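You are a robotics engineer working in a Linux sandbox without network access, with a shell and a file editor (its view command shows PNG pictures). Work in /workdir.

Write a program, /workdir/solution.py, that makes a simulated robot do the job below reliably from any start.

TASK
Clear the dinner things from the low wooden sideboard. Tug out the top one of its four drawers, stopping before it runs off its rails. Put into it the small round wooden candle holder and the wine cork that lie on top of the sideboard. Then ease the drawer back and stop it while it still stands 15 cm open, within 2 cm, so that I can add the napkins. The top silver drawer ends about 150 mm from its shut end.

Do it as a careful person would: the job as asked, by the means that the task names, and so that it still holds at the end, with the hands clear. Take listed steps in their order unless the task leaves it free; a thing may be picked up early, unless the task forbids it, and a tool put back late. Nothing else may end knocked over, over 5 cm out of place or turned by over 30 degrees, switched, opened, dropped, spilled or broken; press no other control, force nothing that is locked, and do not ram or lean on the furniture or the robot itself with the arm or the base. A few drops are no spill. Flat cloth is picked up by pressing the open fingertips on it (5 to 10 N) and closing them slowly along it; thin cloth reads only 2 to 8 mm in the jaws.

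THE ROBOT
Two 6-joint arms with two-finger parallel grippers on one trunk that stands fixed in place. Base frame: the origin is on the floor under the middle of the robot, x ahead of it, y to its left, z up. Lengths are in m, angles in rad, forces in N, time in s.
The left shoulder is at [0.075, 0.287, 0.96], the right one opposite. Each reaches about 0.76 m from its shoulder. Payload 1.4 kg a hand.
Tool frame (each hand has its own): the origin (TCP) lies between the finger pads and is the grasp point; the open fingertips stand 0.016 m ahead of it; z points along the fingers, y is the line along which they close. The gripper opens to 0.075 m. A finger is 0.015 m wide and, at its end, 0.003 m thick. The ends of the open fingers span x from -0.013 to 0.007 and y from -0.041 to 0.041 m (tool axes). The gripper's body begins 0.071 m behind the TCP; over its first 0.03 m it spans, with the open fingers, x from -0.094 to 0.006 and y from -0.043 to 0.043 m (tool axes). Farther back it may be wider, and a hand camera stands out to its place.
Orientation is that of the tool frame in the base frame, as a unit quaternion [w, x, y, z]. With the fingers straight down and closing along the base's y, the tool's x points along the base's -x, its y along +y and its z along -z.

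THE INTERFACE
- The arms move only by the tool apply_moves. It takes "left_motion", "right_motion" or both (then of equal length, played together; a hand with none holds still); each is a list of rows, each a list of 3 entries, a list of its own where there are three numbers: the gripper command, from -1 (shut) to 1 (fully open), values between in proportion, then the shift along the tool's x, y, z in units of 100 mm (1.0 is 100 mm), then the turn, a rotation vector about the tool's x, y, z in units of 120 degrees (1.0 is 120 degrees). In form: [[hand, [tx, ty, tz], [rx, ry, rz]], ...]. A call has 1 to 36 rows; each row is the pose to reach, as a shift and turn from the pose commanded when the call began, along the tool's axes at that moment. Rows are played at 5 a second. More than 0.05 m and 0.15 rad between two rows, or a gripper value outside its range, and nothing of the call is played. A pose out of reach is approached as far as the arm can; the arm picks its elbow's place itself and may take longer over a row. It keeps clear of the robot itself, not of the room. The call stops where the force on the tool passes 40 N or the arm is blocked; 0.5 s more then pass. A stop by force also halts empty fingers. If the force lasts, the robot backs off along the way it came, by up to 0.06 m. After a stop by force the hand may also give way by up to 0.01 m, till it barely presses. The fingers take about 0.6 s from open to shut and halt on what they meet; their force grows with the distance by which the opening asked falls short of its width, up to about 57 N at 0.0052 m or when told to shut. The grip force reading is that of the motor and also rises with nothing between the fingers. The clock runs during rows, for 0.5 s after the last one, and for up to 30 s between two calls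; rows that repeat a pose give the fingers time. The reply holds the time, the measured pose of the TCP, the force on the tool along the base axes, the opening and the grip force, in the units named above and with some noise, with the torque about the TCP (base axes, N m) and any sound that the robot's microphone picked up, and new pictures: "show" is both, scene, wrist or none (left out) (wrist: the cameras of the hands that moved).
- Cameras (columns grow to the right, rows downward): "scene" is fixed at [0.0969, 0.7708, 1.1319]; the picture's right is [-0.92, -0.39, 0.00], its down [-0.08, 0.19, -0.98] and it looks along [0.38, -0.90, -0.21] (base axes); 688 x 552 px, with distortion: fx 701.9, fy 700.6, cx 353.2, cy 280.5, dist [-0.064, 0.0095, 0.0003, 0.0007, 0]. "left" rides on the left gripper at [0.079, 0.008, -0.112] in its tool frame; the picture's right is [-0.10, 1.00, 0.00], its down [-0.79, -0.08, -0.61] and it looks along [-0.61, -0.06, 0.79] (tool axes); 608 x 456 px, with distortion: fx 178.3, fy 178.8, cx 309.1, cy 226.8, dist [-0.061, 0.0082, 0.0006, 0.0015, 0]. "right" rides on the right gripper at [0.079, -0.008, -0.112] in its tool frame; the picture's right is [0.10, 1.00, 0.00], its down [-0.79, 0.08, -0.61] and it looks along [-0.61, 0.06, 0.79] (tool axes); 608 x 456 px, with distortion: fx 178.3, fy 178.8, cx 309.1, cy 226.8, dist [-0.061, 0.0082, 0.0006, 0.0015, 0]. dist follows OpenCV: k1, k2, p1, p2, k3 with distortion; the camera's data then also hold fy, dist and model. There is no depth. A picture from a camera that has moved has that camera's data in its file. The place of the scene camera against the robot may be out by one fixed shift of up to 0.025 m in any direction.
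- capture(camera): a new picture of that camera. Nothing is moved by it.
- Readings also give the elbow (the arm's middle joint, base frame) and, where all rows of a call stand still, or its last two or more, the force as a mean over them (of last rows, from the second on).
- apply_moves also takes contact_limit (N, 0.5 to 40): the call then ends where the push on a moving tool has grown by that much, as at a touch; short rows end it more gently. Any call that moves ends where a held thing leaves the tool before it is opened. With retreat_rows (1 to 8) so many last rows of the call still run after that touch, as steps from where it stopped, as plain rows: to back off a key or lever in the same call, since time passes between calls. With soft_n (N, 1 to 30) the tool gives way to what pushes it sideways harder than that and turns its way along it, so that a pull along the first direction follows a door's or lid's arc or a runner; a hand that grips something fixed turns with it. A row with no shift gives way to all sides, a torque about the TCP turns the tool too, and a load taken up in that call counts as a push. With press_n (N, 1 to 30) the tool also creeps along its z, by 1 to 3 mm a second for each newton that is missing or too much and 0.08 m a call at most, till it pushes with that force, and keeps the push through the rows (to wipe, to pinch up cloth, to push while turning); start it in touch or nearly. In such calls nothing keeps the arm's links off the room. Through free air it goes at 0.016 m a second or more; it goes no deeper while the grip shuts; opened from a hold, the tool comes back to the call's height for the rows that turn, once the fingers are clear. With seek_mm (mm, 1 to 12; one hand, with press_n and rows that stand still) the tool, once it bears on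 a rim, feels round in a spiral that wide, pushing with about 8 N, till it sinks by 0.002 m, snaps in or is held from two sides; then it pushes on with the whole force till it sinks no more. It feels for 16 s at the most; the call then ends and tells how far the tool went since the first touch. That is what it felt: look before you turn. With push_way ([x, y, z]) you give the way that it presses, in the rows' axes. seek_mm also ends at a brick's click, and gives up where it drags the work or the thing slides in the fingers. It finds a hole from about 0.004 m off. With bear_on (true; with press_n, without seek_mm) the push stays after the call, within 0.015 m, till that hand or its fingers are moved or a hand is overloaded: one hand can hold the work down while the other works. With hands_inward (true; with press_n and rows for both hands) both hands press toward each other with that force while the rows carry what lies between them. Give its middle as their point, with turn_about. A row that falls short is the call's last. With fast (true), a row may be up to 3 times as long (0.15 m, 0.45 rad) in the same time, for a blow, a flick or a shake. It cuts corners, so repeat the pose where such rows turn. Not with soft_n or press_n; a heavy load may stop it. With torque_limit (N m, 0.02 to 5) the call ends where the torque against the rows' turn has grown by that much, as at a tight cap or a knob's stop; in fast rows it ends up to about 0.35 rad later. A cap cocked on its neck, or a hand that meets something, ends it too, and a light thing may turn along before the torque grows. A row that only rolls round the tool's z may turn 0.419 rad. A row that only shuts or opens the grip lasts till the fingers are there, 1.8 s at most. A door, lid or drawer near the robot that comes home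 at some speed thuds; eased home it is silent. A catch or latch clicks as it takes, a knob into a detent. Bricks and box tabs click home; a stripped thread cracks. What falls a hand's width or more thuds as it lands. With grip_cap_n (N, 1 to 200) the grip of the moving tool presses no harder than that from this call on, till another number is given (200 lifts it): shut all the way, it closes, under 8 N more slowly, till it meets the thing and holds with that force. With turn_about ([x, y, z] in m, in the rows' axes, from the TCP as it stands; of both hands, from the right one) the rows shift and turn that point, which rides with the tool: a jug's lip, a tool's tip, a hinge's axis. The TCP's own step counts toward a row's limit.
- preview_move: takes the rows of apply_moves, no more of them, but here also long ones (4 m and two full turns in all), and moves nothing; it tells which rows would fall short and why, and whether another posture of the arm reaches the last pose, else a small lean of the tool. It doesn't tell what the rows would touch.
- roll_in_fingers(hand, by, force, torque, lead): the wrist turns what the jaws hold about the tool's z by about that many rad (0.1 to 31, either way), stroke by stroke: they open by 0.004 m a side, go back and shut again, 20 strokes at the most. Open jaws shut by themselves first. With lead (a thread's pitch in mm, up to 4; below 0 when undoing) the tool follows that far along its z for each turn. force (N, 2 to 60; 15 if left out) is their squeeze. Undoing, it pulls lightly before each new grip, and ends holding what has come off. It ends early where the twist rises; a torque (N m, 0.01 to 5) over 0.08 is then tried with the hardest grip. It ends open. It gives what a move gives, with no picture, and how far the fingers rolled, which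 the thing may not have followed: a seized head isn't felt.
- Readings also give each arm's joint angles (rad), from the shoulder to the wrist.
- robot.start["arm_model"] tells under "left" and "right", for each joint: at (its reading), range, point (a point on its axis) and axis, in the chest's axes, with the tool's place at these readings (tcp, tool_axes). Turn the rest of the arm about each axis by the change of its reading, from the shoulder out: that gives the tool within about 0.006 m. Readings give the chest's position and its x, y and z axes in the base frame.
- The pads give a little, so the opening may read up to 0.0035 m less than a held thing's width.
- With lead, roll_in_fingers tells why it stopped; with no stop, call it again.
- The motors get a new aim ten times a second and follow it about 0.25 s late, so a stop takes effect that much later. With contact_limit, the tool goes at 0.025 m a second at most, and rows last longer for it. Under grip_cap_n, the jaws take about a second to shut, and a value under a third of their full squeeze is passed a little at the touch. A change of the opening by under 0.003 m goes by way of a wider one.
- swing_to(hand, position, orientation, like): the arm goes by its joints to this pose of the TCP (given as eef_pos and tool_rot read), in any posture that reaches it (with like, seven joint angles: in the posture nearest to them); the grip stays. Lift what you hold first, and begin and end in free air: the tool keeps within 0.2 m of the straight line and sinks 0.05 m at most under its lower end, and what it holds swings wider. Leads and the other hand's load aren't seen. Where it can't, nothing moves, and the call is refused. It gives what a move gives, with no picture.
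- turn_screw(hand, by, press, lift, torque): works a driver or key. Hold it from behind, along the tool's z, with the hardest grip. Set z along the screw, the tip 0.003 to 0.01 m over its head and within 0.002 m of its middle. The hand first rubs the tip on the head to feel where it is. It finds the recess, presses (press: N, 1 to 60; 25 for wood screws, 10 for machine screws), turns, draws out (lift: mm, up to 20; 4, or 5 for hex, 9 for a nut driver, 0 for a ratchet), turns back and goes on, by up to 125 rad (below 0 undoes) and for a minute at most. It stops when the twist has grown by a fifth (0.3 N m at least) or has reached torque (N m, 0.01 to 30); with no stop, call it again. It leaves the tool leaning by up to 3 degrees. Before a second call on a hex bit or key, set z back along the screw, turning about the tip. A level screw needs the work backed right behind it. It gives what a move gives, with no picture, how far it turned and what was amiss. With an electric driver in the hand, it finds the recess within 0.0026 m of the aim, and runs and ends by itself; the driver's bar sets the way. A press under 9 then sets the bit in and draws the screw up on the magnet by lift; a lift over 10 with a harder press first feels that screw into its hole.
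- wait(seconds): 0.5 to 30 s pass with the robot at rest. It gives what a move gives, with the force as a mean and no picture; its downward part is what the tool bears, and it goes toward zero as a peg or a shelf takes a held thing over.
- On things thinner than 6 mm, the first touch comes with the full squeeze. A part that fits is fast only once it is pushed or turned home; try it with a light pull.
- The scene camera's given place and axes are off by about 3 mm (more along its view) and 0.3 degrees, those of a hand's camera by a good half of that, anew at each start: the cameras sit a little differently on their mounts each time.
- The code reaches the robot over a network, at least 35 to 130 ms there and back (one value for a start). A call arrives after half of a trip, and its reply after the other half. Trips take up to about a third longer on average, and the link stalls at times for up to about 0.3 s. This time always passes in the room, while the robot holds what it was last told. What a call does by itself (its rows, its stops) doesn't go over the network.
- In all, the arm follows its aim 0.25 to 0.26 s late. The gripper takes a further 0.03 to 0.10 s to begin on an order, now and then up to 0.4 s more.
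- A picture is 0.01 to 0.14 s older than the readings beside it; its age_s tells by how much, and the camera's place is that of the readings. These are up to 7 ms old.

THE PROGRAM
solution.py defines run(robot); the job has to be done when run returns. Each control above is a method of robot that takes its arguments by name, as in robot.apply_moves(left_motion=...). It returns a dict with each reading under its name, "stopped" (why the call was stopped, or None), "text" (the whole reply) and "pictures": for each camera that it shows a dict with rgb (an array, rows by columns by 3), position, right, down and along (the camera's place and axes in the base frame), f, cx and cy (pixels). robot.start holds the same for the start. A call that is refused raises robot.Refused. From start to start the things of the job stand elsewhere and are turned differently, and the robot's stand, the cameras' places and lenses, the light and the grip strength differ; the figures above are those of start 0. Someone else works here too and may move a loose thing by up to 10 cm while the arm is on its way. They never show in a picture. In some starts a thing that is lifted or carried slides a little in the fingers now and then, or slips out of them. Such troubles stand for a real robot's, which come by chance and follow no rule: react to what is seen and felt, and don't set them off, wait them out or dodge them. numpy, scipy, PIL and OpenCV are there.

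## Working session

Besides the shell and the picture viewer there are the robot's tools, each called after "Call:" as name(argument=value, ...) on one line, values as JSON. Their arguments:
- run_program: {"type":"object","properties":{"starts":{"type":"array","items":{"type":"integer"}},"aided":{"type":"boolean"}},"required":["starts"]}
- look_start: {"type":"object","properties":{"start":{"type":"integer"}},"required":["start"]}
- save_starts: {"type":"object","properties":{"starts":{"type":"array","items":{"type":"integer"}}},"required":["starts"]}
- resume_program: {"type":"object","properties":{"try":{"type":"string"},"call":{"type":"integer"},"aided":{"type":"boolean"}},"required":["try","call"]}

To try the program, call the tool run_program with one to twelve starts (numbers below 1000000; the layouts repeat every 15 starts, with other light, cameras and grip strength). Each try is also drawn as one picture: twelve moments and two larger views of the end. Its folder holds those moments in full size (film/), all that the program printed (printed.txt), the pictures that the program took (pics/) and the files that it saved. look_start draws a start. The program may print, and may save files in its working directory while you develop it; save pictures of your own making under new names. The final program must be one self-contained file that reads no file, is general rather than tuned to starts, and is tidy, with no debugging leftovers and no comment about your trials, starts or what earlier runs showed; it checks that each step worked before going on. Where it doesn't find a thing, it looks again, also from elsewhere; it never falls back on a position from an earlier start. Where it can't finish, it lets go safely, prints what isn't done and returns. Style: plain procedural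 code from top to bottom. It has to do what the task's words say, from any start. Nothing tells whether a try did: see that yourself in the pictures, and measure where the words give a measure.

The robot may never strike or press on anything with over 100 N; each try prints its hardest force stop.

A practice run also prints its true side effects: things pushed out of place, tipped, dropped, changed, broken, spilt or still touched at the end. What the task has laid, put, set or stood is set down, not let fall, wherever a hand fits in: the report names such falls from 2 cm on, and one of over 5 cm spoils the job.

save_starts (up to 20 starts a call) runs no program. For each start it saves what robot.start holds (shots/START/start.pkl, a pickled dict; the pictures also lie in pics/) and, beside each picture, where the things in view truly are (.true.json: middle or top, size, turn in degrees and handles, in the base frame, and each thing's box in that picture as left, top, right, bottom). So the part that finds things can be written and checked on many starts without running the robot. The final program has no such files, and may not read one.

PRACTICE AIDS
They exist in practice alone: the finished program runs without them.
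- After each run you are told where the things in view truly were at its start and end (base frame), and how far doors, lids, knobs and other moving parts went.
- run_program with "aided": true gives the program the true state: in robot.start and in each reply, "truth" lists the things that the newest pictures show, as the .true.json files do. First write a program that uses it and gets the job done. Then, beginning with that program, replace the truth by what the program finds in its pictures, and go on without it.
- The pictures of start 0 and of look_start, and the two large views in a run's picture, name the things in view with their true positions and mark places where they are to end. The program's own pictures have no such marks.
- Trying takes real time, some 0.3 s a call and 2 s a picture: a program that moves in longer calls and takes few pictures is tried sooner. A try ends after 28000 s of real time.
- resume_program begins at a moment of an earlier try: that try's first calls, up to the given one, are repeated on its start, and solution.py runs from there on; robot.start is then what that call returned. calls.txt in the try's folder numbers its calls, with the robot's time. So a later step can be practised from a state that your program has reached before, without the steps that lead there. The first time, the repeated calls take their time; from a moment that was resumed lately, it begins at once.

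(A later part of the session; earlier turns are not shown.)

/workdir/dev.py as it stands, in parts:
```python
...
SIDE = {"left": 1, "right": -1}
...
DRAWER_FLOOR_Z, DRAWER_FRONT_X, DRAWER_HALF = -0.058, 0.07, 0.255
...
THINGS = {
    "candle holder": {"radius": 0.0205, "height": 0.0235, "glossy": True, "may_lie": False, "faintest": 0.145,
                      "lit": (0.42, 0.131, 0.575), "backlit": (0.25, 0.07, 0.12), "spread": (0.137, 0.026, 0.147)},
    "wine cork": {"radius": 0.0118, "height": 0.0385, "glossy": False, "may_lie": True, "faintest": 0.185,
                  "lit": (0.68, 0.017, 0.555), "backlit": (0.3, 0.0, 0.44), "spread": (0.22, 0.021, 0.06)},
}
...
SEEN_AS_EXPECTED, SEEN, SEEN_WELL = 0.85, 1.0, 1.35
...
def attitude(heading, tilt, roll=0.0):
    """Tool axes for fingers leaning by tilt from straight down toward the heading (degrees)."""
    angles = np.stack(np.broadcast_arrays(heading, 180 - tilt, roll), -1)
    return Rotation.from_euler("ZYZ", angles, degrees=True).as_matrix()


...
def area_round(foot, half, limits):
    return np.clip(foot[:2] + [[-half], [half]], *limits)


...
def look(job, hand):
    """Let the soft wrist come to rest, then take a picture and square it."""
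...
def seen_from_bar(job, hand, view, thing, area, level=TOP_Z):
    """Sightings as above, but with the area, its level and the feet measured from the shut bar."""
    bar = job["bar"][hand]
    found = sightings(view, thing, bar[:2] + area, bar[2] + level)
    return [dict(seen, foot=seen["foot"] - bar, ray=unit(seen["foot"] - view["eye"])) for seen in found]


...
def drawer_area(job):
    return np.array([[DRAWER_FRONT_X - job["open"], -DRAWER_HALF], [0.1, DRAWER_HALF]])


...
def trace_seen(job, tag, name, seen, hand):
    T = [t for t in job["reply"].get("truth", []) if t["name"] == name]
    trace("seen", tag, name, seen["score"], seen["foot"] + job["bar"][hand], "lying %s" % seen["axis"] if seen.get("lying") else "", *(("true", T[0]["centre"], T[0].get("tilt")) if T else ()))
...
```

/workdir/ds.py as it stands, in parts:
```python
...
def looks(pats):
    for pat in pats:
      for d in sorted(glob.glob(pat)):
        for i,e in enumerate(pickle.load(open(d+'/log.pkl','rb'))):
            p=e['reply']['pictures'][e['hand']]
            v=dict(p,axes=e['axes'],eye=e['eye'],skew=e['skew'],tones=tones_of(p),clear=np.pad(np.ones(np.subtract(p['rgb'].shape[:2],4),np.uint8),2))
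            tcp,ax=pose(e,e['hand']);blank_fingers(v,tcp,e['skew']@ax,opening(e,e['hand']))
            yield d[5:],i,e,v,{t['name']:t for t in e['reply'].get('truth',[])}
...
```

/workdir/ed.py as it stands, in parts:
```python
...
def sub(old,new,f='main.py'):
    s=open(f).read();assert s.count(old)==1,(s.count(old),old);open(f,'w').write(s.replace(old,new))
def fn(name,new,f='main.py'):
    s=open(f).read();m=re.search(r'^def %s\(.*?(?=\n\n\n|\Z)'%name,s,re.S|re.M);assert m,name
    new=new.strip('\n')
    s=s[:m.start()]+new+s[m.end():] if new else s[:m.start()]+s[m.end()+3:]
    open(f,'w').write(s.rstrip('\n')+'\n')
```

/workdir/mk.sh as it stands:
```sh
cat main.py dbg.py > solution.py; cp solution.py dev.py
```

```bash
cd /workdir && sed -n 420,990p main.py
```

```text
    step, stalled = 0.005, 0
    for _ in range(50):
        before = pose(job, hand)[0][2]
        if not shift(job, hand, -step * Z, 0.003):
            return 0.0
        stalled = stalled + 1 if before - pose(job, hand)[0][2] < 0.35 * step else 0
        if stalled == 2:
            break
    return stalled * step


def set_jaws(job, hand, width):
    job["jaws"][hand] = width
    shift(job, hand, np.zeros(3), rest=4)


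def look(job, hand):
    """Let the soft wrist come to rest, then take a picture and square it."""
    job["reply"] = {**job["robot"].wait(seconds=0.9), **job["robot"].capture(camera=hand)}
    rein_in_aim(job, hand)
    place, axes = pose(job, hand)
    last = job["looked_from"].get(hand)
    drift = 3.5 if last is None else min(0.3 + 3 * np.linalg.norm(place - last), 1.0)
    view = squared_view(job["reply"]["pictures"][hand], job["room"], place, job["skew"][hand], drift)
    blank_fingers(view, place, view["skew"] @ axes, opening(job, hand))
    job["skew"][hand], job["looked_from"][hand] = view["skew"], place
    trace_look(job, hand, view)
    return view


def rest_pose(job, hand, heading=-5, tilt=22):
    side = SIDE[hand]
    return job["room"] @ [0.3, 0.26 * side, 1.04], job["room"] @ attitude(heading * side, tilt)


def go_to_rest(job, *hands):
    """Up first, then back to where a hand is clear of everything and sees the drawers."""
    for headroom in (0.09, 0.16):
        paths = {}
        for hand in hands:
            place, axes = job["aim"][hand]
            if np.linalg.norm(place - rest_pose(job, hand)[0]) > 0.01:
                lifted = place + max(BAR_HEIGHT + TOP_Z + headroom - place[2], 0) * Z
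                paths[hand] = [(lifted, job["skew"][hand] @ axes), rest_pose(job, hand)]
        if not paths or move(job, paths):
            return
    raise GiveUp("a hand was blocked on its way back")


def other(hand):
    return "left" if hand == "right" else "right"


# ---------------------------------------------------------------- the drawer

def find_sideboard(job):
    """Find the shut top bar from afar with both hands, then once more from close by."""
    job["jaws"] = {hand: 0.004 for hand in SIDE}
    for heading, tilt in ((-5, 22), (-20, 35), (15, 30)):
        move(job, {hand: [rest_pose(job, hand, heading, tilt)] for hand in SIDE})
        bars = {hand: find_bar(look(job, hand), np.array([0.58, 0, BAR_HEIGHT]), (0.26, 0.35, 0), True)
                for hand in SIDE}
        if all(bar is not None for bar in bars.values()) and np.linalg.norm(bars["left"] - bars["right"]) < 0.06:
            break
    else:
        raise GiveUp("the top drawer's handle was not found")
    job["bar_from_rest"] = bars
    job["bar"] = dict(bars)
    move(job, {hand: [survey_pose(job, hand, 36)] for hand in SIDE})
    for hand in SIDE:
        bar = find_bar(look(job, hand), bars[hand], (0.04, 0.03, 0.036), True)
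        if bar is not None:
            job["bar"][hand] = bar


def room_behind(job, bar):
    """How much nearer to the robot's bench a hand on the bar may come from here."""
    return (job["room"].T @ bar)[0] - NEAREST_BAR_X


def bar_attitude(job, hand, bar):
    """The fingers slant in under the top's edge, and stand upright near the robot's bench."""
    return attitude(0, np.interp(room_behind(job, bar), [0.01, 0.23], [0, 45]), 90 * SIDE[hand])


def bar_jaws(job, bar):
    return np.interp(room_behind(job, bar), [0.01, 0.13], [0.03, 0.04])


def holds_bar(job, hand):
    return 0.006 < opening(job, hand) < 0.016


def let_go_of_bar(job, hand):
    place, axes = pose(job, hand)
    axes = job["skew"][hand] @ axes
    move(job, {hand: [(place, axes)]}, 0.005)
    set_jaws(job, hand, bar_jaws(job, place))
    move(job, {hand: [(place - 0.03 * axes[:, 2], axes)]}, 0.01, rest=0)
    move(job, {hand: [(place - 0.12 * axes[:, 2], axes)]})


def grip_bar(job, hand):
    """Take hold of the top bar, wherever the drawer now stands."""
    go_to_rest(job, other(hand))
    shut = job["open"] < 0.01
    for distance, slack in ((0.06, 0.02), (0.09, 0.03), (0.05, 0.04), (0.12, 0.04)):
        bar = job["bar"][hand] - job["open"] * X + job["bar_offset"]
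        axes = bar_attitude(job, hand, bar)
        job["jaws"][hand] = bar_jaws(job, bar)
        before = bar - distance * axes[:, 2]
        above = before + (BAR_HEIGHT + TOP_Z + 0.09 - before[2]) * Z - 0.05 * axes[0, 2] * X
        if not move(job, {hand: [(above, axes), (before - 0.03 * axes[:, 2], axes), (before, axes)]}):
            continue
        bar = find_bar(look(job, hand), bar, (slack, slack, slack if shut else 0), shut)
        if bar is None:
            continue
        if nudge(job, hand, bar - 0.025 * axes[:, 2], axes) and nudge(job, hand, bar, axes, 0.008):
            set_jaws(job, hand, 0)
            if holds_bar(job, hand):
                return
        let_go_of_bar(job, hand)
    raise GiveUp("the top drawer's handle could not be gripped")


def slide_drawer(job, goal):
    """Grip the bar, slide the drawer till it stands this far open, and let go."""
    hand = "left" if (job["room"].T @ sum(job["bar"].values()))[1] > -0.04 else "right"
    for _ in range(3):
        grip_bar(job, hand)
        start, start_open = pose(job, hand)[0], job["open"]
        end = start + (start_open - goal) * X
        places = np.linspace(start, end + max(-room_behind(job, end), 0) * X, 5)[1:]
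        free = move(job, {hand: [(place, bar_attitude(job, hand, place)) for place in places]}, 0.011, rest=2)
        for _ in range(3):
            short = max(end[0] - pose(job, hand)[0][0], -room_behind(job, job["aim"][hand][0]))
            if free and holds_bar(job, hand) and 0.003 < abs(short) < 0.035:
                free = shift(job, hand, short * X, 0.004, rest=2)
        place, held = pose(job, hand)[0], holds_bar(job, hand)
        let_go_of_bar(job, hand)
        if held:
            job["open"] = start_open + start[0] - place[0]
            job["bar_offset"] = place + job["open"] * X - job["bar"][hand]
            trace("open by reading", job["open"])
        else:
            measure_drawer(job)
        if abs(job["open"] - goal) < 0.025:
            return
    raise GiveUp("the drawer does not slide to %.0f mm" % (1000 * goal))


def measure_drawer(job):
    """See how far the drawer stands open, from where the shut bar was first seen."""
    go_to_rest(job, *SIDE)
    job["jaws"] = {hand: 0.004 for hand in SIDE}
    for tilt in (22, 8):
        move(job, {hand: [rest_pose(job, hand, tilt=tilt)] for hand in SIDE}, rest=3)
        found = []
        for hand, shut_bar in job["bar_from_rest"].items():
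            bar = find_bar(look(job, hand), shut_bar - 0.15 * X, (0.17, 0.02, 0), False)
            if bar is not None:
                found.append(shut_bar[0] - bar[0])
        trace("open by sight", found)
        if found and np.ptp(found) < 0.03:
            job["open"] = max(float(np.mean(found)), 0)
            return
    raise GiveUp("the drawer's handle is no longer to be seen")


def open_drawer(job):
    slide_drawer(job, min(WIDE_OPEN, room_behind(job, job["bar"]["left"]) - 0.018))


def ease_drawer_back(job):
    for _ in range(3):
        slide_drawer(job, FINAL_OPEN)
        measure_drawer(job)
        if abs(job["open"] - FINAL_OPEN) < 0.011:
            return
    raise GiveUp("the drawer stands %.0f mm open" % (1000 * job["open"]))


# ---------------------------------------------------------------- picking up

def survey_pose(job, hand, tilt, heading=-10, forward=0.0):
    """A pose over the sideboard's edge; whatever the tilt, the camera is at about the same height."""
    bar = job["bar"][hand]
    height = BAR_HEIGHT + TOP_Z + 0.04 + 0.002 * tilt
    place = np.array([bar[0] - 0.01 + forward, bar[1] / 2 + 0.15 * SIDE[hand], height])
    return place, attitude(heading * SIDE[hand], tilt)


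def seen_from_bar(job, hand, view, thing, area, level=TOP_Z):
    """Sightings as above, but with the area, its level and the feet measured from the shut bar."""
    bar = job["bar"][hand]
    found = sightings(view, thing, bar[:2] + area, bar[2] + level)
    return [dict(seen, foot=seen["foot"] - bar, ray=unit(seen["foot"] - view["eye"])) for seen in found]


def seen_by_both(job, views, thing, area, level):
    """The best sighting that both hands bear out, placed where their lines of sight cross."""
    pairs = []
    for hand in SIDE:
        for first in seen_from_bar(job, hand, views[hand], thing, area, level)[:3]:
            nearby = area_round(first["foot"], 0.02, area)
            second = seen_from_bar(job, other(hand), views[other(hand)], thing, nearby, level)[0]
            weights = [np.eye(3) - 0.9 * np.outer(seen["ray"], seen["ray"]) for seen in (first, second)]
            foot = np.linalg.solve(sum(weights), weights[0] @ first["foot"] + weights[1] @ second["foot"])
            pairs.append(dict(first, foot=foot, score=first["score"] ** 0.55 * second["score"] ** 0.45))
    return max(pairs, key=lambda seen: seen["score"])


def drawer_area(job):
    return np.array([[DRAWER_FRONT_X - job["open"], -DRAWER_HALF], [0.1, DRAWER_HALF]])


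def survey(job):
    """Look with both hands for what is not yet in the drawer, from elsewhere too if need be.

    A thing that slipped from a hand may have landed in the drawer, so it is looked for there too.
    """
    job["on_top"] = {}
    for tilt, heading, forward in ((50, -10, 0), (45, -20, -0.11), (52, 10, 0.06)):
        best = {name: job["on_top"].get(name, {"score": SEEN})["score"] for name in THINGS}
        names = [name for name in THINGS if name not in job["in_drawer"] and best[name] < SEEN_WELL]
        if not names:
            return
        job["jaws"] = {hand: 0.004 for hand in SIDE}
        move(job, {hand: [survey_pose(job, hand, tilt, heading, forward)] for hand in SIDE})
        views = {hand: look(job, hand) for hand in SIDE}
        for name in names:
            seen = seen_by_both(job, views, THINGS[name], TOP_AREA, TOP_Z)
            trace_seen(job, "survey top", name, seen, "right")
            if seen["score"] > best[name]:
                job["on_top"][name] = seen
            if name in job["lifted"]:
                fallen = seen_by_both(job, views, THINGS[name], drawer_area(job), DRAWER_FLOOR_Z)
                trace_seen(job, "survey drawer", name, fallen, "right")
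                if fallen["score"] > max(seen["score"], SEEN_WELL):
                    job["in_drawer"][name] = fallen["foot"]
                    job["on_top"].pop(name, None)


def lack(value, enough, least):
    """A cost that grows from 0 to 10 as the value sinks from enough to least, and then bars it."""
    return 10 * (np.maximum(enough - value, 0) / (enough - least)) ** 2 + BARRED * (value < least)


def camera_room(job, hand, tcp, axes, top):
    """For each pose: how far the hand's camera is over a top at this height, or before its edge."""
    corners = grid([-1, 0, 1], [-1, 1], [-1, 0, 1]) @ [[0.79, 0, 0.61], Y, [-0.61, 0, 0.79]]
    camera = tcp[:, None] + (HAND_CAMERA[hand] + 0.011 * corners) @ axes.transpose(0, 2, 1)
    return np.maximum(job["bar"][hand][0] + TOP_EDGE_X - camera[..., 0], camera[..., 2] - top).min(1)


def plan_grasp(job, hand, name, near=None):
    """The cheapest grasp that the arm reaches with the fingers and the hand camera clear.

    Far things take a flat hand, whose camera then hangs low: over the top or before its edge.
    """
    thing, seen = THINGS[name], job["on_top"][name]
    foot = job["bar"][hand] + seen["foot"]
    outward = foot - shoulder(job, hand)
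    top = 2 * thing["radius"] if seen["lying"] else thing["height"]
    tip_heights = [0.008] if seen["lying"] else np.arange(0.009, top - 0.008, 0.004)
    swing, tilt, roll, tip_height, past = grid(
        span(50 if seen["lying"] else 25, 5), np.arange(36, 82, 2), span(20 if top > 0.03 else 5, 5),
        tip_heights, [0.003, 0.006, 0.01, 0.014]).T
    axes = attitude(heading_of(outward) + swing, tilt, roll)
    forward = unit(axes[:, :, 2] * (X + Y))
    tcp = foot + past[:, None] * forward + tip_height[:, None] * Z - FINGERTIP * axes[:, :, 2]

    clearance = camera_room(job, hand, tcp, axes, foot[2])
    finger_room = tip_height - 0.006 * np.abs(axes[:, 2, 0]) - 0.04 * np.abs(axes[:, 2, 1])
    spare = ARM_LENGTH - stretch(job, hand, tcp, axes)

    cost = (((tilt - 44) / 15) ** 2 + (swing / 20) ** 2 + (roll / 10) ** 2 + (3 * tip_height / top - 1) ** 2
            + lack(past, 0.014, 0.002) * 2 + lack(clearance, 0.018, 0.003) + lack(finger_room, 0.003, 0.001)
            + lack(spare, 0.008, -0.004) + BARRED * (spare < 0))
    width = np.full(len(cost), 2 * thing["radius"])
    if seen["lying"]:
        askew = np.degrees(np.arccos(np.abs(forward @ seen["axis"])))
        cost += (np.minimum(askew, 1.5 * (90 - askew)) / 8) ** 2
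        width[askew > 54] = thing["height"]
    for other_name, neighbour in job["on_top"].items():
        if other_name != name:
            offset = job["bar"][hand] + neighbour["foot"] - foot
            along, across = forward @ offset, np.abs(np.cross(forward, offset)[:, 2])
            from_fingers = np.hypot(np.maximum(np.abs(along + 0.015) - 0.03, 0), np.maximum(across - 0.045, 0))
            from_lane = np.hypot(np.maximum(along, 0), np.maximum(across - 0.025, 0))
            room = np.minimum(from_fingers, from_lane) - THINGS[other_name]["radius"]
            cost += 3 * lack(np.maximum(room, -0.01), 0.015, -0.011)
    if near is not None:
        cost += ((axes - near) ** 2).sum((1, 2)) / 0.02
    best = np.argmin(cost)
    trace("plan", hand, name, "cost %.1f swing %d tilt %d roll %d tip %.3f past %.3f cam %.3f spare %.3f" % tuple(a[best] for a in (cost, swing, tilt, roll, tip_height, past, clearance, spare)))
    return {"cost": cost[best], "hand": hand, "name": name, "tcp": tcp[best], "axes": axes[best],
            "forward": forward[best], "foot": foot, "tilt": tilt[best], "width": width[best]}


def still_there(job, plan, names):
    """Note where the reaching hand now sees these things; False if the one it is after has gone."""
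    hand, view, before = plan["hand"], look(job, plan["hand"]), dict(job["on_top"])

    def unmoved(seen, name):
        return seen["lying"] == before[name]["lying"] and np.linalg.norm(seen["foot"] - before[name]["foot"]) < 0.03

    for name in names:
        found = seen_from_bar(job, hand, view, THINGS[name], area_round(before[name]["foot"], 0.13, TOP_AREA))
        seen = max(found, key=lambda each: each["score"] * (1.25 if unmoved(each, name) else 1))
        trace_seen(job, "close " + hand, name, seen, hand)
        if seen["score"] > (SEEN if name == plan["name"] else SEEN_WELL):
            job["on_top"][name] = seen
        elif name == plan["name"]:
            job["on_top"] = {}
            return False
    return unmoved(job["on_top"][plan["name"]], plan["name"])


def best_plan(job, planner):
    """Of this planner's plans for each hand and each thing on the top, the best, or None.

    What has come to nothing grows dearer. A tall thing topples easily in the drawer, so it rather goes last.
    """
    plans = [planner(job, hand, name) for name in job["on_top"] for hand in SIDE]
    for plan in plans:
        plan["cost"] += 4 * job["in_vain"].count((planner, plan["hand"], plan["name"])) ** 3
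    return min((plan for plan in plans if plan["cost"] < BARRED), default=None,
               key=lambda plan: plan["cost"] + 200 * THINGS[plan["name"]]["height"])


def viewpoint(grasp, back, up):
    """The pose this far behind and over the grasp, or higher if the camera would be under the top."""
    camera = grasp["tcp"] + grasp["axes"] @ HAND_CAMERA[grasp["hand"]]
    up = max(up, grasp["foot"][2] + 0.008 + 0.4 * up - camera[2])
    return grasp["tcp"] - back * grasp["forward"] + up * Z, grasp["axes"]


def close_in(job, grasp):
    """Go toward the thing look by look; the grasp as last planned, or None if it no longer fits."""
    hand, name = grasp["hand"], grasp["name"]
    way_in = [viewpoint(grasp, 0.1, 0.1), viewpoint(grasp, 0.045, 0.042)]
    if not (move(job, {hand: way_in}, 0.03) and still_there(job, grasp, list(job["on_top"]))):
        return None
    grasp = plan_grasp(job, hand, name, grasp["axes"])
    if grasp["cost"] >= BARRED:
        return None
    if not (nudge(job, hand, *viewpoint(grasp, 0.012, 0.008)) and still_there(job, grasp, [name])):
        return None
    grasp = plan_grasp(job, hand, name, grasp["axes"])
    return grasp if grasp["cost"] < BARRED else None


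def pick_up(job, plan):
    """Grip the thing; the grasp as made, or None."""
    hand = plan["hand"]
    go_to_rest(job, other(hand))
    job["jaws"][hand] = FULL_OPENING
    grasp = close_in(job, plan)
    if grasp:
        for _ in range(3):
            off = grasp["tcp"] - pose(job, hand)[0]
            if np.linalg.norm(off) < 0.004 or not nudge(job, hand, grasp["tcp"], grasp["axes"], 0.008):
                break
        set_jaws(job, hand, 0)
        if abs(opening(job, hand) - grasp["width"]) < 0.007:
            place, axes = pose(job, hand)
            return dict(grasp, tcp=place, axes=job["skew"][hand] @ axes)
        set_jaws(job, hand, FULL_OPENING)
    shift(job, hand, 0.1 * Z - 0.04 * plan["forward"], 0.025)
    return None


def plan_touch(job, hand, name):
    """The pose with the shut fingertips on top of the thing, rolled so the camera is off to a side.

    Pressed short of its middle, the thing tips rather than slides. After a stroke that came to nothing,
    the hand rolls the other way.
    """
    thing, seen = THINGS[name], job["on_top"][name]
    foot = job["bar"][hand] + seen["foot"]
    outward = (foot - shoulder(job, hand)) * (X + Y)
    way = SIDE[hand] * (-1) ** job["in_vain"].count((plan_touch, hand, name))
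    swing, tilt, roll, past = grid(span(20, 5), np.arange(62, 73, 2), [60, 75, 90], 0.2 + span(0.4, 0.1)).T
    axes = attitude(heading_of(outward) + swing, tilt, way * roll)
    top = 2 * thing["radius"] if seen["lying"] else thing["height"]
    tcp = foot + top * Z + past[:, None] * thing["radius"] * unit(outward) - FINGERTIP * axes[:, :, 2]
    clearance = camera_room(job, hand, tcp, axes, foot[2])
    spare = ARM_LENGTH - stretch(job, hand, tcp, axes)
    pull = min(max(np.linalg.norm(outward) - EASY_REACH, 0.05), seen["foot"][0] - TOP_EDGE_X - 0.04)
    cost = (((tilt - 64) / 6) ** 2 + (swing / 30) ** 2 + ((roll - 75) / 20) ** 2 + 2 * lack(past, 0.7, -0.3)
            + lack(clearance, 0.018, 0.003) + 0.5 * lack(spare, 0.01, 0.003) + BARRED * (pull < 0.01))
    best = np.argmin(cost)
    trace("touch", hand, name, "cost %.1f swing %d tilt %d roll %d past %.1f cam %.3f spare %.3f" % tuple(a[best] for a in (cost, swing, tilt, way * roll, past, clearance, spare)))
    return {"cost": cost[best], "hand": hand, "name": name, "tcp": tcp[best], "axes": axes[best],
            "forward": unit(outward), "foot": foot, "pull": pull}


def stroke(job, touch):
    """Press the fingertips lightly on the thing, draw them toward the arm, and lift them off."""
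    hand = touch["hand"]
    over = move(job, {hand: [viewpoint(touch, 0.02, 0.03)]}) and nudge(job, hand, *viewpoint(touch, 0, 0.015), 0.005)
    if over and feel_down(job, hand):
        shift(job, hand, -touch["pull"] * touch["forward"], 0.006)
    shift(job, hand, 0.05 * Z, 0.015)


def draw_nearer(job, touch):
    """Slide a thing that is too far off for a grasp toward the arm; True if it came nearer."""
    hand, name, came = touch["hand"], touch["name"], False
    go_to_rest(job, other(hand))
    job["jaws"][hand] = 0.002
    unrolled = dict(touch, axes=attitude(heading_of(touch["forward"]), 55))
    clear, lookout = viewpoint(unrolled, 0.12, 0.08), viewpoint(unrolled, 0.07, 0.025)
    if move(job, {hand: [clear, lookout]}) and still_there(job, touch, [name]) and not best_plan(job, plan_grasp):
        touch, before = plan_touch(job, hand, name), job["on_top"][name]["foot"]
        if touch["cost"] < BARRED:
            stroke(job, touch)
            move(job, {hand: [clear, lookout]})
            came = (not still_there(job, touch, [name])
                    or (before - job["on_top"][name]["foot"]) @ touch["forward"] > 0.006)
    move(job, {hand: [clear]})
    return came


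# ---------------------------------------------------------------- putting in

def holds_thing(job, hand):
    return opening(job, hand) > 0.012


def spot_costs(job, hand, spots, forward):
    """A cost for each spot where the hand would crowd the drawer's wall or what was put in before."""
    spots = spots - job["bar"][hand]
    cost = 10.0 * (np.abs(spots[:, 1] - 0.16 * forward[1]) > DRAWER_HALF - 0.015)
    for foot in job["in_drawer"].values():
        offset = (foot - spots) * (X + Y)
        along = np.clip(offset @ forward, -0.16, 0)
        cost += 10 * np.maximum(1 - np.linalg.norm(offset - along[:, None] * forward, axis=1) / 0.055, 0)
    return cost


def set_down(job, hand):
    """Lower what the hand holds till it stands, and let go; False if the hand was empty."""
    pressed = feel_down(job, hand) if holds_thing(job, hand) else 0
    if not holds_thing(job, hand):
        return False
    shift(job, hand, 0.75 * pressed * Z, 0.004, rest=0)
    set_jaws(job, hand, opening(job, hand) + 0.018)
    return True


def put_in(job, grasp):
    """Carry the gripped thing low over the top, down into the drawer, and set it on a bare spot.

    Gives that spot, from the shut bar, or None if the thing did not get there in the hand.
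    """
    hand, bar = grasp["hand"], job["bar"][grasp["hand"]]
    axes = attitude(-68 * SIDE[hand], min(grasp["tilt"], 0.5 * grasp["tilt"] + 23, 52))
    forward = unit(axes[:, 2] * (X + Y))
    to_tcp = axes @ grasp["axes"].T @ (grasp["tcp"] - grasp["foot"])
    middle = bar + [(DRAWER_FRONT_X - job["open"] + TOP_EDGE_X) / 2, 0, DRAWER_FLOOR_Z]
    spots = middle + span(0.16, 0.005)[:, None] * Y
    wish = middle - 0.025 * SIDE[hand] * Y
    spot = spots[np.argmin(spot_costs(job, hand, spots, forward) + np.linalg.norm(spots - wish, axis=1))]

    lifted = grasp["tcp"] + 0.022 * Z - 0.008 * grasp["forward"]
    to_edge = max(lifted[0] - bar[0] - TOP_EDGE_X, 0) / max(grasp["forward"][0], 0.5)
    over = spot + to_tcp + (TOP_Z - DRAWER_FLOOR_Z) * Z
    way = [(lifted, grasp["axes"]), (lifted - to_edge * grasp["forward"] + 0.005 * Z, grasp["axes"]),
           (over, axes), (spot + to_tcp + 0.04 * Z, axes)]
    if move(job, {hand: way}, 0.03) and holds_thing(job, hand):
        spots = spot + grid(span(0.008, 0.004), span(0.06, 0.002), [0])
        clutter = clutter_at(look(job, hand), spots, 0.025)
        spot = spots[np.argmin(clutter + spot_costs(job, hand, spots, forward) + np.linalg.norm(spots - spot, axis=1))]
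        trace("spot", spot, "clutter", clutter.min(), clutter.max())
        if nudge(job, hand, spot + to_tcp + 0.025 * Z, axes):
            nudge(job, hand, spot + to_tcp + 0.012 * Z, axes)
    if not set_down(job, hand):
        return None
    foot = pose(job, hand)[0] - to_tcp
    trace("release", foot, "floor", middle[2])
    shift(job, hand, 0.05 * Z, 0.015)
    return foot - bar if foot[2] < middle[2] + 0.04 else None


def check_in_drawer(job, hand, name, foot):
    """Look for the thing where it was set down, in full light or in shade, and note it if it is there."""
    thing, view, area = THINGS[name], look(job, hand), area_round(foot, 0.035, drawer_area(job))
    seen = max((seen_from_bar(job, hand, view, guise, area, DRAWER_FLOOR_Z)[0]
                for guise in (thing, dict(thing, lit=thing["backlit"]))), key=lambda each: each["score"])
    trace_seen(job, "drawer " + hand, name, seen, hand)
    if seen["score"] > SEEN_AS_EXPECTED:
        job["in_drawer"][name] = seen["foot"]


def clear_the_top(job):
    """Put the things into the drawer one by one, finding again what was moved, missed or dropped."""
    for _ in range(18):
        if not best_plan(job, plan_grasp) and not best_plan(job, plan_touch):
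            survey(job)
        plan = best_plan(job, plan_grasp)
        if not plan:
            plan = best_plan(job, plan_touch)
            if not plan:
                return
            came = draw_nearer(job, plan)
            job["in_vain"] = [] if came else job["in_vain"] + [(plan_touch, plan["hand"], plan["name"])]
            continue
        hand, name = plan["hand"], plan["name"]
        grasp = pick_up(job, plan)
        if not grasp:
            job["in_vain"].append((plan_grasp, hand, name))
            continue
        job["lifted"].add(name)
        job["on_top"], job["in_vain"] = {}, []
        foot = put_in(job, grasp)
        if foot is not None:
            check_in_drawer(job, hand, name, foot)
        shift(job, hand, max(BAR_HEIGHT + TOP_Z + 0.1 - pose(job, hand)[0][2], 0) * Z, 0.03)


# ---------------------------------------------------------------- the job

def stand_down(job):
    """Set down or let go of whatever the hands hold, and take them clear."""
    try:
        for hand in SIDE:
            if job["jaws"][hand] == 0 and holds_bar(job, hand):
                let_go_of_bar(job, hand)
            elif job["jaws"][hand] == 0:
                set_down(job, hand)
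            go_to_rest(job, hand)
    except (GiveUp, job["robot"].Refused) as trouble:
        print("Not done: the hands are not clear (%s)." % trouble)


def run(robot):
    job = {
        "robot": robot,
        "reply": robot.start,
        "room": room_axes(robot.start["pictures"]),
        "skew": {hand: np.eye(3) for hand in SIDE},   # from a tool's read axes to its true ones
        "looked_from": {},
        "open": 0.0,
        "bar_offset": np.zeros(3),                    # from where the bar was seen to where it was felt
        "on_top": {},
        "in_vain": [],
        "lifted": set(),
        "in_drawer": {},
    }
    job["aim"] = {hand: pose(job, hand) for hand in SIDE}
    job["jaws"] = {hand: opening(job, hand) for hand in SIDE}
    try:
        find_sideboard(job)
        open_drawer(job)
        clear_the_top(job)
        ease_drawer_back(job)
        print("The top drawer stands %.0f mm open." % (1000 * job["open"]))
    except (GiveUp, robot.Refused) as trouble:
        stand_down(job)
        print("Not done: the top drawer is not left 150 mm open (%s)." % trouble)
    for name in THINGS:
        if name in job["in_drawer"]:
            print("The %s is in the drawer." % name)
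        elif name in job["on_top"]:
            print("Not done: the %s is still on the sideboard." % name)
        else:
            print("Not done: the %s was not seen in the drawer." % name)
```

```bash
cd /workdir && cat ds.py dbg.py ed.py; tail -60 runs/022_start162/log.txt
```

```text
from dev import *
import dev,pickle,glob
def looks(pats):
    for pat in pats:
      for d in sorted(glob.glob(pat)):
        for i,e in enumerate(pickle.load(open(d+'/log.pkl','rb'))):
            p=e['reply']['pictures'][e['hand']]
            v=dict(p,axes=e['axes'],eye=e['eye'],skew=e['skew'],tones=tones_of(p),clear=np.pad(np.ones(np.subtract(p['rgb'].shape[:2],4),np.uint8),2))
            tcp,ax=pose(e,e['hand']);blank_fingers(v,tcp,e['skew']@ax,opening(e,e['hand']))
            yield d[5:],i,e,v,{t['name']:t for t in e['reply'].get('truth',[])}
BARS={0:(.61,-.05),1:(.46,.05),2:(.61,0),3:(.56,-.05),4:(.61,-.05),5:(.61,-.05),6:(.61,0),7:(.61,0),8:(.61,.05),9:(.61,0),10:(.56,.05),11:(.46,.05),12:(.61,-.05),13:(.61,0),14:(.61,0)}
def truebar(d):return np.r_[BARS[int(d.split('start')[1])%15],.75]
def crop(v,c,th,axis=Z,n=110,txt=''):
    from PIL import Image,ImageDraw
    a=unit(c-v['eye']);s=unit(np.cross(Z,a));A=np.array([a,s,np.cross(a,s)])
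    P=c+grid(np.linspace(.035,-.035,n),np.linspace(.035,-.035,n)).reshape(n,n,2)@A[[2,1]]
    u,w=project(v,P);g=cv2.remap(v['rgb'],u,w,cv2.INTER_CUBIC)
    e1=unit(np.cross(axis,A[0]));e2=np.cross(axis,e1)
    for t in np.linspace(0,6.28,25):
        for z in(-.5,.5):
            q=A@(c+th['radius']*(np.cos(t)*e1+np.sin(t)*e2)+z*th['height']*axis-v['eye']);q=q/q[0]*np.linalg.norm(c-v['eye'])
            cv2.circle(g,(int(n/2-q[1]/.07*n),int(n/2-q[2]/.07*n)),0,(0,0,255),-1)
    im=Image.fromarray(g);ImageDraw.Draw(im).text((2,1),txt,fill='lime');return im


import pickle, traceback, time
np.set_printoptions(precision=3, suppress=True, linewidth=200)
LINES, LOG = [], []
def trace(*a):
    LINES.append(" ".join(str(np.round(x, 3)) if isinstance(x, (float, np.ndarray, list)) else str(x) for x in a))
def trace_move(job, hand):
    r = job["reply"]
    extra = [l for l in r["text"].split("\n") if not l.startswith(("t:", "left_", "right_", "chest")) and "joints allow" not in l and not l.startswith("stops so far")]
    trace("  ", r["t"], hand[0], pose(job, hand)[0], "lag", ((pose(job, hand)[0] - job["aim"][hand][0]) * 1000).round().astype(int), "F", r[hand + "_contact_force"], "w", r[hand + "_gripper_width"], "!!" if r["stopped"] or any(extra) else "", r["stopped"] or "", *extra)
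def trace_look(job, hand, view):
    tag = traceback.extract_stack()[-3].name
    r = job["reply"]
    LOG.append(dict(tag=tag, hand=hand, reply={k: v for k, v in r.items()}, room=job["room"], bar=dict(job.get("bar", {})), open=job["open"], skew=view["skew"], eye=view["eye"], axes=view["axes"]))
    trace("look", len(LOG) - 1, tag, hand, Rotation.from_matrix(view["skew"]).as_rotvec(degrees=True).round(1))
def trace_seen(job, tag, name, seen, hand):
    T = [t for t in job["reply"].get("truth", []) if t["name"] == name]
    trace("seen", tag, name, seen["score"], seen["foot"] + job["bar"][hand], "lying %s" % seen["axis"] if seen.get("lying") else "", *(("true", T[0]["centre"], T[0].get("tilt")) if T else ()))
_run = run
def run(robot):
    LINES.clear(); LOG.clear()
    try:
        _run(robot)
    finally:
        open("log.txt", "w").write("\n".join(LINES) + "\n")
        pickle.dump(LOG, open("log.pkl", "wb"))
import re
def sub(old,new,f='main.py'):
    s=open(f).read();assert s.count(old)==1,(s.count(old),old);open(f,'w').write(s.replace(old,new))
def fn(name,new,f='main.py'):
    s=open(f).read();m=re.search(r'^def %s\(.*?(?=\n\n\n|\Z)'%name,s,re.S|re.M);assert m,name
    new=new.strip('\n')
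    s=s[:m.start()]+new+s[m.end():] if new else s[:m.start()]+s[m.end()+3:]
    open(f,'w').write(s.rstrip('\n')+'\n')
look 14 still_there left [1.3 0.5 1.2]
seen close left wine cork 3.263 [0.753 0.011 0.831] 
plan left wine cork cost 11.0 swing 15 tilt 72 roll -15 tip 0.021 past 0.010 cam 0.012 spare 0.006
   106.1 l [0.747 0.01  0.857] lag [ 0 -5  7] F [ 1.7 -0.8 -0.4] w 0.075  
   108.1 l [0.747 0.011 0.852] lag [-1 -4  2] F [ 1.2 -1.1  0. ] w 0.023  
   112.5 l [ 0.521 -0.009  0.761] lag [ 4 -1  4] F [-1.6  1.5  2.6] w 0.023  
look 15 put_in left [1.8 0.4 1.9]
spot [0.523 0.031 0.696] clutter 0.397 0.998
   116.0 l [0.517 0.026 0.741] lag [ 3 -2  4] F [ 0.2 -1.3  1.7] w 0.023  
   117.4 l [0.515 0.028 0.728] lag [ 0 -2  3] F [-0.9 -0.8  2. ] w 0.023  
   118.6 l [0.515 0.029 0.723] lag [ 0 -2  4] F [-3.2  0.9  3.1] w 0.023  
   119.8 l [0.516 0.028 0.723] lag [ 2 -3  8] F [-3.4  2.   3.2] w 0.023  
   121.0 l [0.52  0.025 0.723] lag [ 5 -5 13] F [-4.9  1.1  4.9] w 0.023  
   122.0 l [0.52  0.025 0.723] lag [ 5 -5  6] F [-0.3 -0.4  0.4] w 0.023  
   123.8 l [0.519 0.026 0.722] lag [ 4 -4  4] F [ 0.9 -0.9  0.3] w 0.041  
release [0.524 0.03  0.701] floor 0.696
   125.4 l [0.514 0.029 0.759] lag [ 0 -1 -8] F [ 2.7 -1.9 -2.5] w 0.041  
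look 16 check_in_drawer left [1.9 0.4 1.5]
seen drawer left wine cork 0.143 [0.539 0.058 0.693] lying [1. 0. 0.]
   129.5 l [0.514 0.03  0.923] lag [-1  0 -9] F [ 0.3  0.3 -2.8] w 0.041  
   132.3 l [0.594 0.119 0.968] lag [-2 -4  3] F [-8.   2.2 -1.8] w 0.003  
   132.3 r [ 0.593 -0.178  0.965] lag [-2 -1  0] F [-4.3 -1.6  0.2] w 0.003  
look 17 survey left [1.6 0.5 0.9]
look 18 survey right [-3.1 -1.5  1.2]
seen survey top wine cork 0.556 [ 0.696 -0.09   0.822] 
seen survey drawer wine cork 0.146 [ 0.597 -0.031  0.711] lying [0.271 0.963 0.   ]
   141.0 l [0.489 0.122 0.952] lag [ 3  0 -3] F [ 4.2 -1.8  1.4] w 0.003  
   141.0 r [ 0.488 -0.18   0.953] lag [ 3 -2 -2] F [4.  2.  1.8] w 0.003  
look 19 survey left [1.9 0.3 1.5]
look 20 survey right [-3.3 -2.   1.1]
seen survey top wine cork 0.584 [ 0.664 -0.072  0.822] lying [0.999 0.05  0.   ]
seen survey drawer wine cork 1.069 [0.46  0.03  0.704] 
   149.6 l [0.655 0.119 0.975] lag [ 0 -3  6] F [-8.2  3.  -2. ] w 0.003  
   149.6 r [ 0.655 -0.179  0.973] lag [ 0 -1  4] F [-8.4 -3.2 -2.8] w 0.003  
look 21 survey left [1.6 0.4 0.7]
look 22 survey right [-3.3 -0.8  1. ]
seen survey top wine cork 0.723 [0.814 0.077 0.817] lying [ 0.999 -0.05   0.   ]
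seen survey drawer wine cork 0.0 [0.651 0.046 0.707] 
   159.8 l [0.304 0.259 1.041] lag [3 0 1] F [ 2.  -1.   2.1] w 0.003  
   164.0 r [ 0.324 -0.051  0.817] lag [2 3 6] F [-1.3  0.   1.8] w 0.039  
look 23 grip_bar right [-2.1 -2.4  3.1]
bar [ 0.353 -0.055  0.756] guess [ 0.347 -0.054  0.756] 0.74
   167.5 r [ 0.338 -0.06   0.775] lag [-2 -2  3] F [-2.6 -2.3  1.9] w 0.039  
   169.2 r [ 0.352 -0.056  0.756] lag [-3 -2  2] F [-3.2 -2.5  2.8] w 0.039  
   171.1 r [ 0.352 -0.053  0.754] lag [-4  0  0] F [-1.5 -0.8  1.5] w 0.012  
   174.4 r [ 0.45  -0.054  0.75 ] lag [-13  -1  -4] F [-5.  -1.6  3.3] w 0.012  
   176.2 r [ 0.463 -0.054  0.75 ] lag [-12  -1  -4] F [-4.3 -2.1  3.2] w 0.012  
   177.7 r [ 0.463 -0.054  0.75 ] lag [0 0 0] F [-0.7  0.2  0.9] w 0.012  
   179.4 r [ 0.463 -0.054  0.75 ] lag [0 0 0] F [ 0.6  1.1 -0.2] w 0.04  
   180.7 r [ 0.445 -0.053  0.768] lag [ 2  1 -4] F [ 2.9  2.8 -3.2] w 0.04  
   182.1 r [ 0.384 -0.051  0.836] lag [ 2  2 -2] F [ 1.7  2.3 -1.1] w 0.04  
open by reading 0.149
   185.7 r [ 0.299 -0.26   1.036] lag [ 0  1 -4] F [-3.1  0.8 -4.1] w 0.04  
   187.3 l [0.304 0.26  1.041] lag [3 1 1] F [ 1.8 -0.7  0.8] w 0.003  
   187.3 r [ 0.299 -0.259  1.037] lag [ 0  2 -3] F [-1.3  1.2 -2.5] w 0.004  
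look 24 measure_drawer left [1.9 0.2 0.4]
bar [ 0.464 -0.058  0.75 ] guess [ 0.46  -0.059  0.75 ] 0.71
look 25 measure_drawer right [-3.  -1.7  2.8]
bar [ 0.462 -0.052  0.75 ] guess [ 0.456 -0.054  0.75 ] 0.85
open by sight [0.146 0.143]
```

```bash
cd /workdir && for d in runs/01[5-9]* runs/02*; do python3 - "$d" <<'E'
import sys,re
d=sys.argv[1]
try:L=open(d+'/log.txt').read().split('\n')
except: sys.exit()
last=None
for i,l in enumerate(L):
    if l.startswith('plan') and 'cork' in l: last=l
    if l.startswith('seen drawer') and 'cork' in l:
        print(d[5:], int(d.split('start')[1])%15, re.sub('.*swing','swing',last)[:48], '|', l[12:].replace('wine cork ',''))
E
done | sort -k2,2n
```

```text
016_start90 0 swing 0 tilt 52 roll 0 tip 0.013 past 0.014 cam  | right 2.503 [ 0.518 -0.066  0.693]  true [ 0.517 -0.063  0.712] 0
017_start90 0 swing 0 tilt 50 roll 0 tip 0.013 past 0.014 cam  | right 2.444 [ 0.521 -0.061  0.692]  true [ 0.519 -0.061  0.712] 0
018_start120 0 swing 0 tilt 50 roll 0 tip 0.013 past 0.014 cam  | left 2.653 [0.534 0.007 0.698] 
020_start135 0 swing 0 tilt 50 roll 0 tip 0.013 past 0.014 cam  | left 2.839 [ 0.518 -0.055  0.691]  true [ 0.516 -0.061  0.712] 0
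020_start90 0 swing 0 tilt 50 roll 0 tip 0.013 past 0.014 cam  | right 2.689 [ 0.522 -0.06   0.693]  true [ 0.521 -0.06   0.712] 0
018_start121 1 swing 0 tilt 44 roll 0 tip 0.013 past 0.014 cam  | left 2.728 [0.406 0.09  0.695] 
022_start151 1 swing 0 tilt 44 roll 0 tip 0.013 past 0.014 cam  | left 3.0 [0.395 0.094 0.693] 
022_start166 1 swing 0 tilt 44 roll 0 tip 0.013 past 0.014 cam  | left 2.675 [0.41  0.092 0.695] 
018_start122 2 swing 10 tilt 68 roll -10 tip 0.017 past 0.010 c | left 2.78 [ 0.524 -0.128  0.688] 
021_start137 2 swing -15 tilt 58 roll 0 tip 0.008 past 0.014 ca | right 1.115 [0.536 0.09  0.69 ] lying [-0.974  0.227  0.   ] true [0.532 0.086 0.704] 90
022_start152 2 swing 10 tilt 68 roll -10 tip 0.017 past 0.010 c | left 2.633 [ 0.533 -0.123  0.686] 
018_start123 3 swing -5 tilt 60 roll 0 tip 0.029 past 0.014 cam | right 2.142 [ 0.471 -0.056  0.697] 
021_start138 3 swing 15 tilt 44 roll 0 tip 0.008 past 0.014 cam | right 1.633 [0.482 0.045 0.697] lying [0.411 0.912 0.   ] true [0.482 0.034 0.706] 83
022_start153 3 swing 0 tilt 58 roll 0 tip 0.029 past 0.014 cam  | right 2.128 [ 0.47  -0.119  0.696] 
018_start124 4 swing 0 tilt 50 roll 0 tip 0.013 past 0.014 cam  | left 2.717 [ 0.518 -0.057  0.692] 
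020_start124 4 swing 0 tilt 50 roll 0 tip 0.013 past 0.014 cam  | left 3.171 [ 0.515 -0.054  0.693]  true [ 0.513 -0.061  0.712] 0
020_start139 4 swing 0 tilt 50 roll 0 tip 0.013 past 0.014 cam  | left 2.738 [ 0.516 -0.055  0.692]  true [ 0.515 -0.06   0.712] 0
018_start125 5 swing 0 tilt 60 roll 0 tip 0.009 past 0.014 cam  | right 2.025 [ 0.536 -0.127  0.69 ] 
020_start140 5 swing 0 tilt 62 roll 0 tip 0.013 past 0.014 cam  | right 2.194 [ 0.514 -0.07   0.696]  true [ 0.515 -0.063  0.712] 0
016_start81 6 swing 0 tilt 48 roll 0 tip 0.013 past 0.014 cam  | left 3.162 [ 0.521 -0.016  0.698]  true [ 0.521 -0.008  0.712] 0
017_start96 6 swing 0 tilt 48 roll 0 tip 0.013 past 0.014 cam  | left 2.68 [ 0.527 -0.02   0.701]  true [ 0.525 -0.011  0.712] 0
018_start126 6 swing 0 tilt 48 roll 0 tip 0.013 past 0.014 cam  | left 3.083 [ 0.517 -0.082  0.701] 
020_start141 6 swing 0 tilt 50 roll 0 tip 0.013 past 0.014 cam  | left 3.211 [ 0.521 -0.074  0.7  ]  true [ 0.523 -0.069  0.712] 0
018_start127 7 swing -10 tilt 68 roll 10 tip 0.017 past 0.014 c | right 2.479 [0.527 0.099 0.701] 
021_start142 7 swing 0 tilt 54 roll 0 tip 0.013 past 0.014 cam  | right 2.283 [ 0.53  -0.07   0.698]  true [ 0.533 -0.069  0.712] 0
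022_start157 7 swing -10 tilt 68 roll 5 tip 0.013 past 0.010 ca | right 1.976 [0.527 0.132 0.701] 
016_start83 8 swing 0 tilt 52 roll 0 tip 0.013 past 0.014 cam  | left 2.804 [0.521 0.037 0.693]  true [0.523 0.041 0.712] 0
016_start98 8 swing 0 tilt 52 roll 0 tip 0.013 past 0.014 cam  | left 3.144 [0.527 0.035 0.697]  true [0.529 0.037 0.712] 0
017_start113 8 swing 0 tilt 54 roll 0 tip 0.013 past 0.014 cam  | left 3.014 [0.534 0.136 0.696]  true [0.535 0.135 0.712] 0
018_start128 8 swing 0 tilt 52 roll 0 tip 0.013 past 0.014 cam  | left 2.516 [ 0.532 -0.027  0.694] 
021_start143 8 swing 0 tilt 44 roll 0 tip 0.013 past 0.014 cam  | left 2.913 [0.522 0.038 0.695]  true [0.525 0.039 0.712] 0
016_start84 9 swing 0 tilt 58 roll 0 tip 0.013 past 0.014 cam  | left 3.448 [ 0.525 -0.011  0.693]  true [ 0.524 -0.011  0.712] 0
017_start84 9 swing 0 tilt 58 roll 0 tip 0.013 past 0.014 cam  | left 3.177 [ 0.519 -0.003  0.694]  true [ 0.519 -0.003  0.712] 0
017_start99 9 swing 5 tilt 58 roll 0 tip 0.013 past 0.014 cam  | left 3.221 [ 0.518 -0.015  0.691]  true [ 0.518 -0.011  0.712] 0
018_start129 9 swing 0 tilt 58 roll 0 tip 0.013 past 0.014 cam  | left 3.117 [0.537 0.041 0.692] 
020_start84 9 swing 0 tilt 58 roll 0 tip 0.013 past 0.014 cam  | left 3.226 [ 0.522 -0.008  0.693]  true [ 0.521 -0.007  0.712] 0
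021_start144 9 swing 0 tilt 54 roll 0 tip 0.013 past 0.014 cam  | left 3.147 [ 0.52  -0.003  0.695]  true [ 0.52  -0.009  0.712] 0
018_start130 10 swing 0 tilt 44 roll 0 tip 0.013 past 0.014 cam  | left 2.417 [0.482 0.141 0.7  ] 
022_start160 10 swing 0 tilt 44 roll 0 tip 0.013 past 0.014 cam  | left 3.017 [0.465 0.036 0.697] 
022_start161 11 swing 0 tilt 46 roll 0 tip 0.013 past 0.014 cam  | left 2.729 [0.389 0.134 0.69 ] 
022_start176 11 swing 0 tilt 46 roll 0 tip 0.013 past 0.014 cam  | left 2.241 [0.416 0.093 0.689] 
016_start87 12 swing 10 tilt 72 roll -15 tip 0.021 past 0.010 c | left 2.577 [ 0.511 -0.069  0.7  ]  true [ 0.512 -0.07   0.712] 0
017_start102 12 swing 5 tilt 70 roll -20 tip 0.021 past 0.010 ca | left 2.956 [ 0.519 -0.069  0.698]  true [ 0.518 -0.064  0.712] 0
018_start132 12 swing 10 tilt 70 roll -15 tip 0.021 past 0.010 c | left 2.381 [ 0.518 -0.005  0.701] 
021_start147 12 swing 0 tilt 56 roll 0 tip 0.013 past 0.014 cam  | left 2.607 [ 0.522 -0.016  0.702]  true [ 0.526 -0.016  0.712] 0
022_start162 12 swing 15 tilt 72 roll -15 tip 0.021 past 0.010 c | left 0.143 [0.539 0.058 0.693] lying [1. 0. 0.]
022_start177 12 swing 10 tilt 70 roll -15 tip 0.021 past 0.010 c | left 2.885 [ 0.527 -0.187  0.7  ] 
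022_start163 13 swing 0 tilt 46 roll 0 tip 0.013 past 0.014 cam  | left 3.156 [0.526 0.041 0.698] 
020_start134 14 swing 0 tilt 52 roll 0 tip 0.013 past 0.014 cam  | left 2.988 [ 0.518 -0.009  0.69 ]  true [ 0.516 -0.008  0.712] 0
022_start164 14 swing 0 tilt 54 roll 0 tip 0.013 past 0.014 cam  | left 2.588 [0.53  0.091 0.691] 
```

```bash
cd /workdir && cat > t40.py <<'E'
from ds import *
for d,i,e,v,T in looks(['runs/022_start162']):
    if i<16 or i>22: continue
    job=dict(bar=e['bar'],open=e['open'])
    th=THINGS['wine cork']
    foot=np.array([0.524,0.03,0.701])-e['bar'][e['hand']]
    for half in (0.035,0.1):
      for g in (th,dict(th,lit=th['backlit'])):
        s=seen_from_bar(job,e['hand'],v,g,area_round(foot,half,drawer_area(job)),DRAWER_FLOOR_Z)[0]
        print(i,e['tag'],half,round(s['score'],2),s['foot']+e['bar'][e['hand']],s['lying'])
E
python3 t40.py
```

```text
16 check_in_drawer 0.035 0.14 [0.54  0.057 0.693] True
16 check_in_drawer 0.035 0.12 [0.499 0.017 0.696] False
16 check_in_drawer 0.1 1.85 [0.454 0.034 0.694] True
16 check_in_drawer 0.1 0.86 [0.454 0.048 0.69 ] True
17 survey 0.035 0.0 [0.471 0.038 0.738] False
17 survey 0.035 0.0 [0.471 0.038 0.738] False
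17 survey 0.1 0.64 [ 0.605 -0.043  0.695] True
17 survey 0.1 0.44 [ 0.606 -0.043  0.696] True
18 survey 0.035 0.0 [ 0.545 -0.019  0.746] False
18 survey 0.035 0.0 [ 0.545 -0.019  0.746] False
18 survey 0.1 0.02 [ 0.6   -0.022  0.702] True
18 survey 0.1 0.04 [ 0.6   -0.022  0.702] True
19 survey 0.035 0.02 [0.56  0.01  0.714] False
19 survey 0.035 0.01 [ 0.557 -0.007  0.706] True
19 survey 0.1 0.49 [0.468 0.022 0.692] True
19 survey 0.1 0.24 [0.469 0.02  0.687] True
20 survey 0.035 0.0 [0.559 0.002 0.701] True
20 survey 0.035 0.0 [0.561 0.001 0.705] True
20 survey 0.1 1.92 [0.457 0.041 0.696] False
20 survey 0.1 1.56 [0.46  0.039 0.697] True
21 survey 0.035 0.0 [0.489 0.034 0.744] False
21 survey 0.035 0.0 [0.489 0.034 0.744] False
21 survey 0.1 0.0 [ 0.439 -0.021  0.734] False
21 survey 0.1 0.0 [ 0.439 -0.021  0.734] False
22 survey 0.035 0.0 [ 0.507 -0.047  0.741] False
22 survey 0.035 0.0 [ 0.507 -0.047  0.741] False
22 survey 0.1 0.0 [ 0.46  -0.091  0.744] False
22 survey 0.1 0.0 [ 0.46  -0.091  0.744] False
```

```bash
cd /workdir && python3 - <<'E'
from ed import *
fn('check_in_drawer','''
def check_in_drawer(job, hand, name, foot):
    """Look for the thing where it was set down, then as far as it may have rolled; note it if it is there."""
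    thing, view = THINGS[name], look(job, hand)
    shaded = dict(thing, lit=thing["backlit"])
    for half, needed in ((0.035, SEEN_AS_EXPECTED), (0.12, SEEN_WELL)):
        area = area_round(foot, half, drawer_area(job))
        seen = max((seen_from_bar(job, hand, view, guise, area, DRAWER_FLOOR_Z)[0] for guise in (thing, shaded)),
                   key=lambda each: each["score"])
        trace_seen(job, "drawer " + hand, name, seen, hand)
        if seen["score"] > needed:
            job["in_drawer"][name] = seen["foot"]
            return
''')
sub('''"forward": forward[best], "foot": foot, "tilt": tilt[best], "width": width[best]}''',
    '''"forward": forward[best], "foot": foot, "tilt": tilt[best], "roll": roll[best], "width": width[best]}''')
sub('''    axes = attitude(-68 * SIDE[hand], min(grasp["tilt"], 0.5 * grasp["tilt"] + 23, 52))
''','''    tilt = min(grasp["tilt"], 0.5 * grasp["tilt"] + 23, 52)
    axes = attitude(-68 * SIDE[hand] + 0.5 * grasp["roll"], tilt, grasp["roll"])
''')
sub('''    Gives that spot, from the shut bar, or None if the thing did not get there in the hand.
''','''    The hand lies along the drawer, just steep enough for its camera to clear the floor.
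    Gives the spot, from the shut bar, or None if the thing did not get there in the hand.
''')
E
sh mk.sh && python3 -c "import solution"
```

```text
(no output)
```

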